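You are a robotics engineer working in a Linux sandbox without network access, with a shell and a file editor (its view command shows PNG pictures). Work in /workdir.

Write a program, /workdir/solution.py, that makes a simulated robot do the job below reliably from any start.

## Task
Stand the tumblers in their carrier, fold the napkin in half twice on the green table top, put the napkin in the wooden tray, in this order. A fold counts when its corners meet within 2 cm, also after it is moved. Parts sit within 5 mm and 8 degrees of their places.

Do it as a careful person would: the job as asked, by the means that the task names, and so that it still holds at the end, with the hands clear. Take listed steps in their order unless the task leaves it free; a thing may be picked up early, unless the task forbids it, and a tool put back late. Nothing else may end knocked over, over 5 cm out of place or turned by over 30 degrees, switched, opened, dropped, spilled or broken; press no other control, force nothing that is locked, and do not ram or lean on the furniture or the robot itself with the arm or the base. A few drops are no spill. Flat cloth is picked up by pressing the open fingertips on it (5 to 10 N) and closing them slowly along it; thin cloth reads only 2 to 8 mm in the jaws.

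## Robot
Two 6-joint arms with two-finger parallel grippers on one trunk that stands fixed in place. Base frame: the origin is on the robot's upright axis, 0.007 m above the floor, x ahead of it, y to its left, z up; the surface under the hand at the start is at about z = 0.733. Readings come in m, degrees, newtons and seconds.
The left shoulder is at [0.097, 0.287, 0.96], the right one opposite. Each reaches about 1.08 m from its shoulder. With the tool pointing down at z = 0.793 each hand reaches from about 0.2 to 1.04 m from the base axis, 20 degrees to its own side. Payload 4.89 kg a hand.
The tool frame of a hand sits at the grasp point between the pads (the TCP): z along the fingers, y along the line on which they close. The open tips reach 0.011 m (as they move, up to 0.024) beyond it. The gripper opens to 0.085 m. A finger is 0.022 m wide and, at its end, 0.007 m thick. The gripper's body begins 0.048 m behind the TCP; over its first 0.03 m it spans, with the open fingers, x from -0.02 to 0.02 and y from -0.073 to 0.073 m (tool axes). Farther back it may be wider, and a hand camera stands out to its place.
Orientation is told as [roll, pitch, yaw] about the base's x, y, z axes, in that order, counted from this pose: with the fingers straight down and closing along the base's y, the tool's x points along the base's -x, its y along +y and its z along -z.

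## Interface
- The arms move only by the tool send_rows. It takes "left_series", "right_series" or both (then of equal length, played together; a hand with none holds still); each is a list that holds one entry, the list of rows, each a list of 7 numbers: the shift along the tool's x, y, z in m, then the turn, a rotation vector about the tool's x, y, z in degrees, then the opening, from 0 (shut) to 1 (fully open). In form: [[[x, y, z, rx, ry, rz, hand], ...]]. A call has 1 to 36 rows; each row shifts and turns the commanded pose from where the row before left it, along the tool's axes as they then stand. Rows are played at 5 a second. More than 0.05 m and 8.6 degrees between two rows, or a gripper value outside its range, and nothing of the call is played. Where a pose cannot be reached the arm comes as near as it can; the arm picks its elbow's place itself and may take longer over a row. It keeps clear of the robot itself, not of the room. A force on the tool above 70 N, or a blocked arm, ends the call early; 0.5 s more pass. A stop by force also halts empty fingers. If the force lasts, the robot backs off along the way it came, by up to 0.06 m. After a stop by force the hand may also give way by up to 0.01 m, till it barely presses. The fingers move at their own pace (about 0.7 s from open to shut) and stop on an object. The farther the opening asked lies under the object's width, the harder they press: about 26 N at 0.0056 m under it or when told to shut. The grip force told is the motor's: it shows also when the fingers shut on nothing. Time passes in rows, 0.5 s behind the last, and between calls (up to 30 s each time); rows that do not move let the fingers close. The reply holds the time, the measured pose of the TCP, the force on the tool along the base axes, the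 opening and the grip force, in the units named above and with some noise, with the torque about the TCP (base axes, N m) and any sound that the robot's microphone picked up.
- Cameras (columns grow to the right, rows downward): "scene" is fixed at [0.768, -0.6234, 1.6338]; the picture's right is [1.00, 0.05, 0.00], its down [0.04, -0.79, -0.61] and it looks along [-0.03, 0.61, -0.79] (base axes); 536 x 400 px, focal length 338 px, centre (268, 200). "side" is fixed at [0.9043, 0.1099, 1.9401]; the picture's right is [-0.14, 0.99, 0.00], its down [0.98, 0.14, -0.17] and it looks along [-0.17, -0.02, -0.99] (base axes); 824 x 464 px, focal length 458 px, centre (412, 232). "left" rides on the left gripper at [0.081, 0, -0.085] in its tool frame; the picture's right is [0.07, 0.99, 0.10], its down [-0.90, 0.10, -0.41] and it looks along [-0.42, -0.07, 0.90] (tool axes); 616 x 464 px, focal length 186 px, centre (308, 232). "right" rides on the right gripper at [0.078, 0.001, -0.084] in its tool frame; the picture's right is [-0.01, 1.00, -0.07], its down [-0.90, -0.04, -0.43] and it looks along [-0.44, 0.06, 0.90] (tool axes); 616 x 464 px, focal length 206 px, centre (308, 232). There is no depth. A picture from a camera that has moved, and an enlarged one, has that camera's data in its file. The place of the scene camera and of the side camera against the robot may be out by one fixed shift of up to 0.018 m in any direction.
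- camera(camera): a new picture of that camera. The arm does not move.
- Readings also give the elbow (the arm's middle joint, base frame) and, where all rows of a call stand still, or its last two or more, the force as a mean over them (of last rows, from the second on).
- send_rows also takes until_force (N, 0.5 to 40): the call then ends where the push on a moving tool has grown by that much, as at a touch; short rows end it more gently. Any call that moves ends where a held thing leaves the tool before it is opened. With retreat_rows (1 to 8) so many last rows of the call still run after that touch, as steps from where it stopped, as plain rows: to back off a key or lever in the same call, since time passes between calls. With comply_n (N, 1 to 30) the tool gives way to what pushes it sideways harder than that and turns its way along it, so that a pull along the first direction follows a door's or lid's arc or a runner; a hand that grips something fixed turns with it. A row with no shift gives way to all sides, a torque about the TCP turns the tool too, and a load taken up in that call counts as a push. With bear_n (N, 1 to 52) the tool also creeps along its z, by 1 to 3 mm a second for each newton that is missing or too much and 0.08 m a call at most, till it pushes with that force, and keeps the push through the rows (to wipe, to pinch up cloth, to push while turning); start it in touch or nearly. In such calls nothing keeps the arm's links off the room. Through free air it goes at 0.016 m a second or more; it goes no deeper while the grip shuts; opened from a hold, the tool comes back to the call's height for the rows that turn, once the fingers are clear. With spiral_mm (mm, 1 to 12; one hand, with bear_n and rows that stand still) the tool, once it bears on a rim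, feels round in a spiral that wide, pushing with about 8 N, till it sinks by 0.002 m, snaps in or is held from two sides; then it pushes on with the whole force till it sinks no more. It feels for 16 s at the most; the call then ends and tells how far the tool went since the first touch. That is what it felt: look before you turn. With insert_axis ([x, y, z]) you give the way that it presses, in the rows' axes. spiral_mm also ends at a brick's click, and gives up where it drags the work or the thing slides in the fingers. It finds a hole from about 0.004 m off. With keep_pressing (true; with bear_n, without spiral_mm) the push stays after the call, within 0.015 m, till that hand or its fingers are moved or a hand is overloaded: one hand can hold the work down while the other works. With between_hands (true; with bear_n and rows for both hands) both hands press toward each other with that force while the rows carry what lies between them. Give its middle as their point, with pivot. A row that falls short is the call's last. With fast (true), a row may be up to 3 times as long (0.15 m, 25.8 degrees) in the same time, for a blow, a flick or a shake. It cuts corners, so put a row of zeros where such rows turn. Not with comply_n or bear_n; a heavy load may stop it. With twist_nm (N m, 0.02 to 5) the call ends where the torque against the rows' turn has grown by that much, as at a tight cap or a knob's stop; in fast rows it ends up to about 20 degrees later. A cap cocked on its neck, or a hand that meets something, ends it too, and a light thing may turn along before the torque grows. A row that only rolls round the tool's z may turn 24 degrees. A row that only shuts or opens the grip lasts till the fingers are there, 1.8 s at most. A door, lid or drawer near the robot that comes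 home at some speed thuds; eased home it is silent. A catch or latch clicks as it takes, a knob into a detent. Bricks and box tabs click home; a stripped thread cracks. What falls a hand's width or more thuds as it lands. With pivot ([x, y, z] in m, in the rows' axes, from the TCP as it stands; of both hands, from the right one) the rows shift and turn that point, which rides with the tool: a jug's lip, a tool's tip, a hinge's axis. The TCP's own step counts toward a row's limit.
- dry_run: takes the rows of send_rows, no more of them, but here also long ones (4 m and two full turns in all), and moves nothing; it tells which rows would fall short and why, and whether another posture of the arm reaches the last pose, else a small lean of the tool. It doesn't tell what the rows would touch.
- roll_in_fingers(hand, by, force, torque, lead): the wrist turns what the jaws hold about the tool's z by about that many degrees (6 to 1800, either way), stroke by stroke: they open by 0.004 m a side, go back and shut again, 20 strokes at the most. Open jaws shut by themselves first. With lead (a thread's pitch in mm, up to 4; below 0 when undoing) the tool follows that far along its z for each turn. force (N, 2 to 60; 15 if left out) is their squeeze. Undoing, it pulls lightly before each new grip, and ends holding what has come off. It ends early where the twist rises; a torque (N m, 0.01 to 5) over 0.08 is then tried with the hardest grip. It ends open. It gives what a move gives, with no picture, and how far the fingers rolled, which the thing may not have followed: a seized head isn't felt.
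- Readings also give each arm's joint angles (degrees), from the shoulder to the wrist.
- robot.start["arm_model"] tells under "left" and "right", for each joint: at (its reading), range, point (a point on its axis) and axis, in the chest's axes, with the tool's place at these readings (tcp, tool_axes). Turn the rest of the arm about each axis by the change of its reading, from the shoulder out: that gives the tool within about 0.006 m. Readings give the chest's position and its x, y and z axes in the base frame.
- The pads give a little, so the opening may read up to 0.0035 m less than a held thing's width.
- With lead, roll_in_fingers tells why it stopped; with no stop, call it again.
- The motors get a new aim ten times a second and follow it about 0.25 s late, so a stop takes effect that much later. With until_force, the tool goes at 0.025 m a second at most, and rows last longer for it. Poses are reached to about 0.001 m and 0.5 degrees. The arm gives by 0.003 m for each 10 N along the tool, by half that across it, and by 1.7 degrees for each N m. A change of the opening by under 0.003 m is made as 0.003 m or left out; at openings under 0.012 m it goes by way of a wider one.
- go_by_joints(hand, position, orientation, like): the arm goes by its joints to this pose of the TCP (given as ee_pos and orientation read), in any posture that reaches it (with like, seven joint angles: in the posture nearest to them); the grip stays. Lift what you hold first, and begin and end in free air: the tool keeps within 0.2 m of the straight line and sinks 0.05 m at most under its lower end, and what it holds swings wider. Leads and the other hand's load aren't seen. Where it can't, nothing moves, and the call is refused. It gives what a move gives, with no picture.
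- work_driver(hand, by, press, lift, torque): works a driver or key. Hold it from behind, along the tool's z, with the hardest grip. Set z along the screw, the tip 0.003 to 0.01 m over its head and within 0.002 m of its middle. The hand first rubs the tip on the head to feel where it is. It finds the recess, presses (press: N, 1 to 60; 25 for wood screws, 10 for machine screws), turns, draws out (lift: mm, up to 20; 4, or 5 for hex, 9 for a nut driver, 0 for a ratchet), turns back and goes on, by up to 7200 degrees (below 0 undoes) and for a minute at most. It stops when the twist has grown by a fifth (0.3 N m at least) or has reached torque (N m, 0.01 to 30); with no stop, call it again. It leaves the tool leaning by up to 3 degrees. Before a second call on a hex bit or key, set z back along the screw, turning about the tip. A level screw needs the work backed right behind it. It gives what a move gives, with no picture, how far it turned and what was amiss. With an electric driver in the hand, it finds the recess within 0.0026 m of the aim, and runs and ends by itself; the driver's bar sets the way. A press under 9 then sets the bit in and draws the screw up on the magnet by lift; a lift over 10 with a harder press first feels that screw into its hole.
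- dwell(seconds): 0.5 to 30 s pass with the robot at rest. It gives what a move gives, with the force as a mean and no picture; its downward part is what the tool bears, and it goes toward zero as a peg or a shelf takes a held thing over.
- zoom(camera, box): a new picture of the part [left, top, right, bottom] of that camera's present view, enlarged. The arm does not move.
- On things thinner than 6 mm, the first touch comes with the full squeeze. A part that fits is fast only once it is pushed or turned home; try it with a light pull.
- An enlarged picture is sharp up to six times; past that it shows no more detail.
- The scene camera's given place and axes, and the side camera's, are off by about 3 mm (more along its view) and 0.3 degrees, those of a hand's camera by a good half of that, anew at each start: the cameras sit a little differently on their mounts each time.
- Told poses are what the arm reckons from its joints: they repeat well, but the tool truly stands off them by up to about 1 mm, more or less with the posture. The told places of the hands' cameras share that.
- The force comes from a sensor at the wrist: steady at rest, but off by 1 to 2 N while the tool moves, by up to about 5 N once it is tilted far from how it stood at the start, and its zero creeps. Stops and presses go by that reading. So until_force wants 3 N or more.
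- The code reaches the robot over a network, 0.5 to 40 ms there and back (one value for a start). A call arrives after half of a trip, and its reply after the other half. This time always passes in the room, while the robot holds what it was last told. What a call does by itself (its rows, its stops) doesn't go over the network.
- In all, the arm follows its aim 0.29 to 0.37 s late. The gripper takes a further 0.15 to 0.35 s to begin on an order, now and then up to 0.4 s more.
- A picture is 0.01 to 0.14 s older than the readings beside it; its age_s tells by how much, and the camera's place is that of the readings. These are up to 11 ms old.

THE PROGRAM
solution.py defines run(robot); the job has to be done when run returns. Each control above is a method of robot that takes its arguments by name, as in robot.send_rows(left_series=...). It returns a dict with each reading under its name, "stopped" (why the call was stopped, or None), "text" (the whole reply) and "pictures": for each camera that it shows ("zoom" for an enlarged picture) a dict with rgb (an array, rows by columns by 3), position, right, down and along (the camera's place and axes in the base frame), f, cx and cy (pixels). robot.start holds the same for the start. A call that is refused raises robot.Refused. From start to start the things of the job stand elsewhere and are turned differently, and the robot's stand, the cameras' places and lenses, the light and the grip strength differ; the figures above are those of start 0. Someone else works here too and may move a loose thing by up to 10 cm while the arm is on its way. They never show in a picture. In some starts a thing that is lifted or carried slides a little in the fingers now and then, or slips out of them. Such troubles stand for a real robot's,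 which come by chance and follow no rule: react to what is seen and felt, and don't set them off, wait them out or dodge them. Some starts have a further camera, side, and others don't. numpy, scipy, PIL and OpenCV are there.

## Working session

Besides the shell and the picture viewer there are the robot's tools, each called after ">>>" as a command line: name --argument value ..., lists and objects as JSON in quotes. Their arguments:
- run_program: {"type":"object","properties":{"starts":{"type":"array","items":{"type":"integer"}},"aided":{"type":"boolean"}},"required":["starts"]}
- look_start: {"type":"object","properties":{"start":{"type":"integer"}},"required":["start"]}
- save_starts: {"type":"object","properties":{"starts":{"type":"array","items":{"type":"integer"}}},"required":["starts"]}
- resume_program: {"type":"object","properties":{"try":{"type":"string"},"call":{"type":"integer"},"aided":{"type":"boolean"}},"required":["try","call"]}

Start 0 reads:
time: 0.0
left_ee_pos: [0.555, 0.4185, 1.0723]
left_orientation: [0.0, 0.0, 0.0]
left_force: [0.0, 0.0, 0.0]
left_wrist_torque: [0.0, 0.0, 0.0]
left_grip_width: 0.0852
left_grip_force: 0.1
left_joint angles: [-15.5, -1.2, 0.0, 101.6, 100.4, 90.0, -15.6]
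left_elbow: [0.0531, 0.4109, 1.3849]
right_ee_pos: [0.558, -0.0544, 0.9874]
right_orientation: [0.0, 0.0, 0.0]
right_force: [0.0, 0.0, 0.0]
right_wrist_torque: [0.0, 0.0, 0.0]
right_grip_width: 0.0852
right_grip_force: 0.1
right_joint angles: [23.8, 18.5, 0.0, 91.5, 109.9, 90.0, 23.8]
right_elbow: [0.18, -0.3591, 1.363]
chest position: [-0.0, 0.0001, 0.96]
chest axes: [[1.0, 0.0, 0.0], [0.0, 1.0, 0.0], [0.0, 0.0, 1.0]]
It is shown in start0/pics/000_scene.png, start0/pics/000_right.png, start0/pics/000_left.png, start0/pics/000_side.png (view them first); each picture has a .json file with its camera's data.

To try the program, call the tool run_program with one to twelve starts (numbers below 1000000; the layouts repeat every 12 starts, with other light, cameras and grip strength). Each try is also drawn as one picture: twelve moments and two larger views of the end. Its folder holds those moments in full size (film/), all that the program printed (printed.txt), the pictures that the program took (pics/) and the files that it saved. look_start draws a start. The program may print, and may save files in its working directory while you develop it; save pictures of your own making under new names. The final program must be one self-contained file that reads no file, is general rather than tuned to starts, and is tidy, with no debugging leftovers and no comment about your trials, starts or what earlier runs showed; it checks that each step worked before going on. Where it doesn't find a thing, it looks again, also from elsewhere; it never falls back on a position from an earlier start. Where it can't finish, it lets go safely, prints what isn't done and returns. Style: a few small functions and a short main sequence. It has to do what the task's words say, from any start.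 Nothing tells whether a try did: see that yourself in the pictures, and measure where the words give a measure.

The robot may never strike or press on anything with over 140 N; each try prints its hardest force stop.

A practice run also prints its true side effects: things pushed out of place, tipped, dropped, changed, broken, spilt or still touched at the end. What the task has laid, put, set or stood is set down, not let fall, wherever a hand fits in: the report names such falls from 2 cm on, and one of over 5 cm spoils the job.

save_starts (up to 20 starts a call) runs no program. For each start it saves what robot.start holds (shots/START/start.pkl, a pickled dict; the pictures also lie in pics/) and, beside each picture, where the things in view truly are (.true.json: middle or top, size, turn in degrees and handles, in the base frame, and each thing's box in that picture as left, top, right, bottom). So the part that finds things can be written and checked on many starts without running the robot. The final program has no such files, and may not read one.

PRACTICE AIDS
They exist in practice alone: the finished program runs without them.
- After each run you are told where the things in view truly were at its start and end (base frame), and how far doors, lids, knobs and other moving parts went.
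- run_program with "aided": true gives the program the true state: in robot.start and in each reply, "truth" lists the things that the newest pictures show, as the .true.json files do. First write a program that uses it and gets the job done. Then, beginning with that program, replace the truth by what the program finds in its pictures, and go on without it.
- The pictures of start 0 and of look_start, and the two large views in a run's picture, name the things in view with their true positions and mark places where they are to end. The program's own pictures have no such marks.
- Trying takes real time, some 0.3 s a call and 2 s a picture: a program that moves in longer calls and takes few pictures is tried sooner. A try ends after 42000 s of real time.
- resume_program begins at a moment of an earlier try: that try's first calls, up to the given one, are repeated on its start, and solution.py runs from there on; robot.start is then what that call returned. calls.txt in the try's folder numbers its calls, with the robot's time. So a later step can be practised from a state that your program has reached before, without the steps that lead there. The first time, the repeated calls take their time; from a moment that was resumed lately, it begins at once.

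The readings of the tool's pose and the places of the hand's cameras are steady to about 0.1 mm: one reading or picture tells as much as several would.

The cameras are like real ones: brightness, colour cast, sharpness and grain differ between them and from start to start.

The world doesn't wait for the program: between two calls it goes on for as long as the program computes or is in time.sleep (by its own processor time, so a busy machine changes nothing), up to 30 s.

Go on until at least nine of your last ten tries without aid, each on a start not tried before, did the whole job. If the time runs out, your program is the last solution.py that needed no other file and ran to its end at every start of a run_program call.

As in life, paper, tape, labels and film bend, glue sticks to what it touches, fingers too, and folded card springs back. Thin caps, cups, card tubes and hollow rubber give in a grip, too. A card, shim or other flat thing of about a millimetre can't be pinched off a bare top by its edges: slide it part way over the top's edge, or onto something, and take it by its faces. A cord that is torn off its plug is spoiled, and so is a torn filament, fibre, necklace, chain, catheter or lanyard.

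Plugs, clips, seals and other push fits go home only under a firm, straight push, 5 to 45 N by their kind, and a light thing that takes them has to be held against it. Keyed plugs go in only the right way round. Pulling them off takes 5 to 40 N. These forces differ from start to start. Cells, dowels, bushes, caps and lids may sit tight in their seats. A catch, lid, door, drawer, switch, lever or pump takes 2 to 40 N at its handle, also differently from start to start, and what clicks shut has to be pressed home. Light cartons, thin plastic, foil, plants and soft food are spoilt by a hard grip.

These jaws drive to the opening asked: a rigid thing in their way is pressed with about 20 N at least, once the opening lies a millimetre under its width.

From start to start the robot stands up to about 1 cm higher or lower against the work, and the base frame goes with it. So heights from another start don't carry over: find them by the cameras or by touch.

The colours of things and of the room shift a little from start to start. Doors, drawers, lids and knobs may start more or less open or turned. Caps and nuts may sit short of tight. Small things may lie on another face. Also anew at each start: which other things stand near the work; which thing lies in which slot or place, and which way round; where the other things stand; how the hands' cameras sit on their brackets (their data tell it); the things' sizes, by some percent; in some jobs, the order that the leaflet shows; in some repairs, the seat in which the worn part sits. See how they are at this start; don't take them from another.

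```bash
cd /workdir; ls -laR . | head -50; cat start0/pics/*.json; nproc; free -g; python3 -c "import cv2, numpy, scipy; print(cv2.__version__, numpy.__version__, scipy.__version__)"; pip list 2>/dev/null
```

```text
.:
total 16
drwxr-xr-x  4 agent agent 4096 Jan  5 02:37 .
drwxr-xr-x 22 root  root  4096 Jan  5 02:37 ..
drwxr-xr-x  2 agent agent 4096 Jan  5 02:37 pics
drwxr-xr-x  3 agent agent 4096 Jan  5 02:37 start0

./pics:
total 8
drwxr-xr-x 2 agent agent 4096 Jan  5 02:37 .
drwxr-xr-x 4 agent agent 4096 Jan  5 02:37 ..

./start0:
total 12
drwxr-xr-x 3 agent agent 4096 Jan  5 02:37 .
drwxr-xr-x 4 agent agent 4096 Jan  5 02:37 ..
drwxr-xr-x 2 agent agent 4096 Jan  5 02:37 pics

./start0/pics:
total 1648
drwxr-xr-x 2 agent agent   4096 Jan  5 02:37 .
drwxr-xr-x 3 agent agent   4096 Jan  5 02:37 ..
-rw-r--r-- 1 agent agent    198 Jan  1  1970 000_left.json
-rw-r--r-- 1 agent agent 422924 Jan  1  1970 000_left.png
-rw-r--r-- 1 agent agent    198 Jan  1  1970 000_right.json
-rw-r--r-- 1 agent agent 434015 Jan  1  1970 000_right.png
-rw-r--r-- 1 agent agent    195 Jan  1  1970 000_scene.json
-rw-r--r-- 1 agent agent 277431 Jan  1  1970 000_scene.png
-rw-r--r-- 1 agent agent    198 Jan  1  1970 000_side.json
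-rw-r--r-- 1 agent agent 522397 Jan  1  1970 000_side.png
{"position": [0.4732, 0.419, 1.1565], "right": [-0.0674, 0.9922, -0.105], "down": [0.9048, 0.1051, 0.4127], "along": [0.4205, -0.0673, -0.9048], "f": 185.9, "cx": 308.0, "cy": 232.0, "age_s": 0.049}{"position": [0.4791, -0.0528, 1.0708], "right": [0.0062, 0.9976, 0.0693], "down": [0.8999, -0.0358, 0.4347], "along": [0.4361, 0.0596, -0.898], "f": 206.5, "cx": 308.0, "cy": 232.0, "age_s": 0.046}{"position": [0.768, -0.6234, 1.6338], "right": [0.9987, 0.0504, 0.0], "down": [0.04, -0.7916, -0.6097], "along": [-0.0307, 0.6089, -0.7926], "f": 337.6, "cx": 268.0, "cy": 200.0, "age_s": 0.035}{"position": [0.9043, 0.1099, 1.9401], "right": [-0.1429, 0.9897, 0.0], "down": [0.9753, 0.1408, -0.1701], "along": [-0.1684, -0.0243, -0.9854], "f": 458.2, "cx": 412.0, "cy": 232.0, "age_s": 0.027}2
               total        used        free      shared  buff/cache   available
Mem:               3           0           3           0           0           3
Swap:              0           0           0
4.12.0 2.3.5 1.16.1
```

View /workdir/start0/pics/000_scene.png

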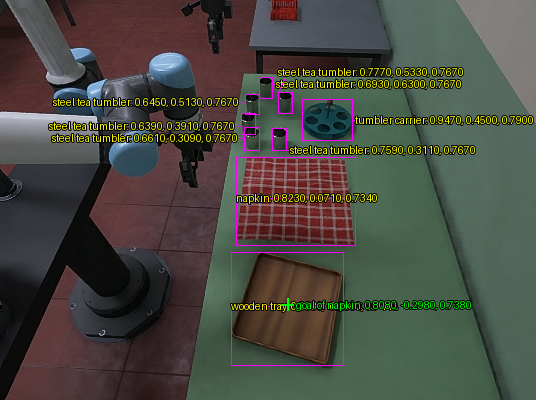

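View /workdir/start0/pics/000_side.png

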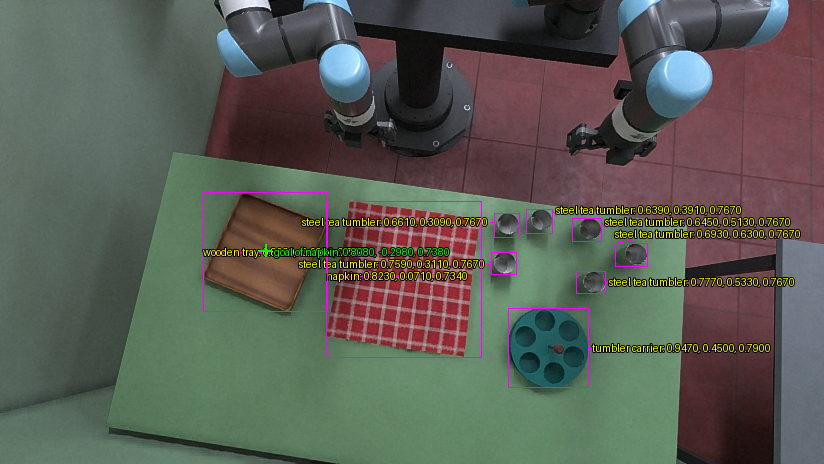

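View /workdir/start0/pics/000_left.png

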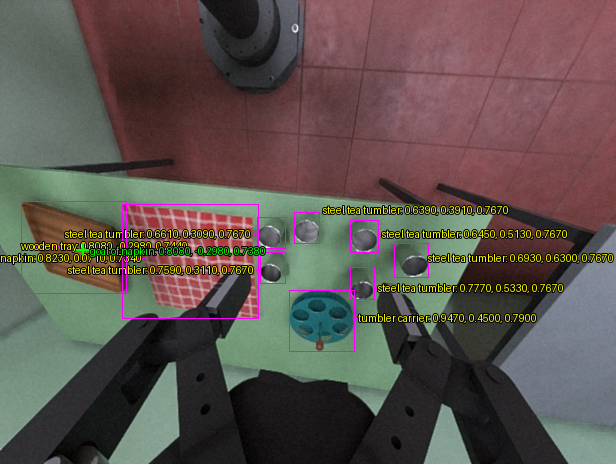

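View /workdir/start0/pics/000_right.png

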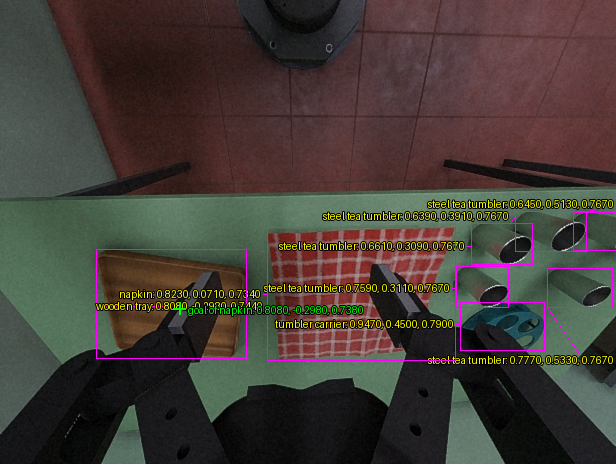

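>>> save_starts --starts '[0,1,2,3,4,5,6,7,8,9,10,11,12,13,14,15,16,17,18,19]'

```text
shots/0: start.pkl, pics/000_scene.true.json, pics/000_right.true.json, pics/000_left.true.json, pics/000_side.true.json
shots/1: start.pkl, pics/000_scene.true.json, pics/000_right.true.json, pics/000_left.true.json, pics/000_side.true.json
shots/2: start.pkl, pics/000_scene.true.json, pics/000_right.true.json, pics/000_left.true.json, pics/000_side.true.json
shots/3: start.pkl, pics/000_scene.true.json, pics/000_right.true.json, pics/000_left.true.json, pics/000_side.true.json
shots/4: start.pkl, pics/000_scene.true.json, pics/000_right.true.json, pics/000_left.true.json, pics/000_side.true.json
shots/5: start.pkl, pics/000_scene.true.json, pics/000_right.true.json, pics/000_left.true.json, pics/000_side.true.json
shots/6: start.pkl, pics/000_scene.true.json, pics/000_right.true.json, pics/000_left.true.json, pics/000_side.true.json
shots/7: start.pkl, pics/000_scene.true.json, pics/000_right.true.json, pics/000_left.true.json, pics/000_side.true.json
shots/8: start.pkl, pics/000_scene.true.json, pics/000_right.true.json, pics/000_left.true.json, pics/000_side.true.json
shots/9: start.pkl, pics/000_scene.true.json, pics/000_right.true.json, pics/000_left.true.json, pics/000_side.true.json
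shots/10: start.pkl, pics/000_scene.true.json, pics/000_right.true.json, pics/000_left.true.json, pics/000_side.true.json
shots/11: start.pkl, pics/000_scene.true.json, pics/000_right.true.json, pics/000_left.true.json, pics/000_side.true.json
shots/12: start.pkl, pics/000_scene.true.json, pics/000_right.true.json, pics/000_left.true.json, pics/000_side.true.json
shots/13: start.pkl, pics/000_scene.true.json, pics/000_right.true.json, pics/000_left.true.json, pics/000_side.true.json
shots/14: start.pkl, pics/000_scene.true.json, pics/000_right.true.json, pics/000_left.true.json, pics/000_side.true.json
shots/15: start.pkl, pics/000_scene.true.json, pics/000_right.true.json, pics/000_left.true.json, pics/000_side.true.json
shots/16: start.pkl, pics/000_scene.true.json, pics/000_right.true.json, pics/000_left.true.json, pics/000_side.true.json
shots/17: start.pkl, pics/000_scene.true.json, pics/000_right.true.json, pics/000_left.true.json, pics/000_side.true.json
shots/18: start.pkl, pics/000_scene.true.json, pics/000_right.true.json, pics/000_left.true.json, pics/000_side.true.json
shots/19: start.pkl, pics/000_scene.true.json, pics/000_right.true.json, pics/000_left.true.json, pics/000_side.true.json
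```

```bash
cd /workdir; ls shots/0 shots/0/pics; cat shots/0/pics/000_scene.true.json; python3 -c "
import pickle, numpy as np
d=pickle.load(open('shots/0/start.pkl','rb'))
for k,v in d.items():
    if k=='pictures':
        for c,p in v.items(): print(c,{a:(b if a!='rgb' else (b.shape,b.dtype)) for a,b in p.items()})
    else: print(k,repr(v))
"
```

```text
shots/0:
pics
start.pkl

shots/0/pics:
000_left.json
000_left.png
000_left.true.json
000_right.json
000_right.png
000_right.true.json
000_scene.json
000_scene.png
000_scene.true.json
000_side.json
000_side.png
000_side.true.json
{"time_s": 0.0, "things": [{"name": "tumbler carrier", "centre": [0.947, 0.45, 0.79], "size": [0.192, 0.192, 0.114], "yaw": -45.0, "tilt": 0, "foot_top_z": [0.733, 0.847], "box": [302, 99, 352, 140]}, {"name": "steel tea tumbler", "centre": [0.661, 0.309, 0.767], "size": [0.054, 0.052, 0.069], "yaw": -81.0, "tilt": 0, "foot_top_z": [0.733, 0.802], "box": [244, 127, 259, 150]}, {"name": "steel tea tumbler", "centre": [0.639, 0.391, 0.767], "size": [0.054, 0.052, 0.069], "yaw": -85.0, "tilt": 0, "foot_top_z": [0.733, 0.802], "box": [241, 113, 255, 134]}, {"name": "steel tea tumbler", "centre": [0.693, 0.63, 0.767], "size": [0.054, 0.052, 0.069], "yaw": -56.0, "tilt": 0, "foot_top_z": [0.733, 0.802], "box": [259, 77, 272, 98]}, {"name": "steel tea tumbler", "centre": [0.759, 0.311, 0.767], "size": [0.054, 0.052, 0.069], "yaw": -90.0, "tilt": 0, "foot_top_z": [0.733, 0.802], "box": [272, 128, 286, 150]}, {"name": "steel tea tumbler", "centre": [0.645, 0.513, 0.767], "size": [0.054, 0.052, 0.069], "yaw": -174.0, "tilt": 0, "foot_top_z": [0.733, 0.802], "box": [245, 94, 259, 114]}, {"name": "steel tea tumbler", "centre": [0.777, 0.533, 0.767], "size": [0.054, 0.052, 0.069], "yaw": -83.0, "tilt":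 0, "foot_top_z": [0.733, 0.802], "box": [278, 92, 292, 113]}, {"name": "napkin", "centre": [0.823, 0.071, 0.734], "corners": [[1.002, 0.247, 0.733], [0.645, 0.248, 0.733], [0.644, -0.105, 0.733], [1.001, -0.106, 0.733]], "top_z": 0.745, "own_corners": [[0.645, 0.248, 0.733], [0.644, -0.105, 0.733], [1.001, -0.106, 0.733], [1.002, 0.247, 0.733]], "lies_open": 1.0, "box": [236, 157, 355, 245]}, {"name": "green table top", "top": [0.938, 0.091, 0.733], "size": [1.38, 0.7], "yaw": -90.0}, {"name": "tea tray", "top": [0.808, -0.298, 0.738], "size": [0.237, 0.237], "yaw": -103.0}, {"name": "wooden tray", "centre": [0.808, -0.298, 0.744], "size": [0.247, 0.247, 0.022], "yaw": -103.0, "tilt": 0, "foot_top_z": [0.733, 0.755], "box": [231, 252, 343, 365]}]}stopped None
text 'time: 0.0\nleft_ee_pos: [0.555, 0.4185, 1.0723]\nleft_orientation: [0.0, 0.0, 0.0]\nleft_force: [0.0, 0.0, 0.0]\nleft_wrist_torque: [0.0, 0.0, 0.0]\nleft_grip_width: 0.0852\nleft_grip_force: 0.1\nleft_joint angles: [-15.5, -1.2, 0.0, 101.6, 100.4, 90.0, -15.6]\nleft_elbow: [0.0531, 0.4109, 1.3849]\nright_ee_pos: [0.558, -0.0544, 0.9874]\nright_orientation: [0.0, 0.0, 0.0]\nright_force: [0.0, 0.0, 0.0]\nright_wrist_torque: [0.0, 0.0, 0.0]\nright_grip_width: 0.0852\nright_grip_force: 0.1\nright_joint angles: [23.8, 18.5, 0.0, 91.5, 109.9, 90.0, 23.8]\nright_elbow: [0.18, -0.3591, 1.363]\nchest position: [-0.0, 0.0001, 0.96]\nchest axes: [[1.0, 0.0, 0.0], [0.0, 1.0, 0.0], [0.0, 0.0, 1.0]]'
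time 0.0
left_ee_pos [0.555, 0.4185, 1.0723]
left_orientation [0.0, 0.0, 0.0]
left_force [0.0, 0.0, 0.0]
left_wrist_torque [0.0, 0.0, 0.0]
left_grip_width 0.0852
left_grip_force 0.1
left_joint angles [-15.5, -1.2, 0.0, 101.6, 100.4, 90.0, -15.6]
left_elbow [0.0531, 0.4109, 1.3849]
right_ee_pos [0.558, -0.0544, 0.9874]
right_orientation [0.0, 0.0, 0.0]
right_force [0.0, 0.0, 0.0]
right_wrist_torque [0.0, 0.0, 0.0]
right_grip_width 0.0852
right_grip_force 0.1
right_joint angles [23.8, 18.5, 0.0, 91.5, 109.9, 90.0, 23.8]
right_elbow [0.18, -0.3591, 1.363]
chest position [-0.0, 0.0001, 0.96]
chest axes [[1.0, 0.0, 0.0], [0.0, 1.0, 0.0], [0.0, 0.0, 1.0]]
scene {'position': array([ 0.768 , -0.6234,  1.6338]), 'right': array([0.9987, 0.0504, 0.    ]), 'down': array([ 0.04  , -0.7916, -0.6097]), 'along': array([-0.0307,  0.6089, -0.7926]), 'f': 337.6, 'cx': 268.0, 'cy': 200.0, 'age_s': 0.035, 'rgb': ((400, 536, 3), dtype('uint8'))}
right {'position': array([ 0.4791, -0.0528,  1.0708]), 'right': array([0.0062, 0.9976, 0.0693]), 'down': array([ 0.8999, -0.0358,  0.4347]), 'along': array([ 0.4361,  0.0596, -0.898 ]), 'f': 206.5, 'cx': 308.0, 'cy': 232.0, 'age_s': 0.046, 'rgb': ((464, 616, 3), dtype('uint8'))}
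left {'position': array([0.4732, 0.419 , 1.1565]), 'right': array([-0.0674,  0.9922, -0.105 ]), 'down': array([0.9048, 0.1051, 0.4127]), 'along': array([ 0.4205, -0.0673, -0.9048]), 'f': 185.9, 'cx': 308.0, 'cy': 232.0, 'age_s': 0.049, 'rgb': ((464, 616, 3), dtype('uint8'))}
side {'position': array([0.9043, 0.1099, 1.9401]), 'right': array([-0.1429,  0.9897,  0.    ]), 'down': array([ 0.9753,  0.1408, -0.1701]), 'along': array([-0.1684, -0.0243, -0.9854]), 'f': 458.2, 'cx': 412.0, 'cy': 232.0, 'age_s': 0.027, 'rgb': ((464, 824, 3), dtype('uint8'))}
arm_model {'left': {'at': [-15.55, -1.22, 0.0, 101.59, 100.36, 90.0, -15.55], 'range': [[-170.0, 170.0], [-95.0, 112.0], [0.0, 0.0], [2.0, 164.0], [-66.0, 273.0], [-170.0, 170.0], [-175.0, 175.0]], 'point': [[0.06, 0.42, 0.0], [0.097, 0.287, 0.0], [0.097, 0.287, 0.0], [0.0532, 0.4108, 0.4249], [0.4247, 0.5142, 0.3543], [0.4587, 0.3918, 0.3543], [0.555, 0.4186, 0.2543]], 'axis': [[0.0, 0.0, -1.0], [-0.268, 0.9634, 0.0], [0.0, 0.0, 0.0], [-0.268, 0.9634, 0.0], [0.268, -0.9634, 0.0], [0.9634, 0.268, -0.0003], [0.0003, 0.0001, 1.0]], 'slides': [False, False, False, False, False, False, False], 'tcp': [0.555, 0.4186, 0.1122], 'tool_axes': [[-1.0, 0.0001, 0.0003], [0.0001, 1.0, -0.0001], [-0.0003, -0.0001, -1.0]]}, 'right': {'at': [23.77, 18.46, 0.0, 91.48, 109.93, 90.0, 23.76], 'range': [[-170.0, 170.0], [-95.0, 112.0], [0.0, 0.0], [2.0, 164.0], [-66.0, 273.0], [-170.0, 170.0], [-175.0, 175.0]], 'point': [[0.06, -0.42, 0.0], [0.0044, -0.2937, 0.0], [0.0044, -0.2937, 0.0], [0.1803, -0.3594, 0.4031], [0.5176, -0.2108, 0.2695], [0.4664, -0.0946, 0.2695], [0.5579, -0.0543, 0.1695]], 'axis': [[0.0, 0.0, 1.0], [-0.4031, 0.9152, 0.0], [0.0, 0.0, 0.0], [-0.4031, 0.9152, 0.0], [0.4031, -0.9152, 0.0], [-0.9152, -0.4031, 0.0001], [-0.0002, 0.0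, -1.0]], 'slides': [False, False, False, False, False, False, False], 'tcp': [0.5579, -0.0543, 0.0274], 'tool_axes': [[-1.0, -0.0002, 0.0002], [-0.0002, 1.0, 0.0], [-0.0002, 0.0, -1.0]]}}
```

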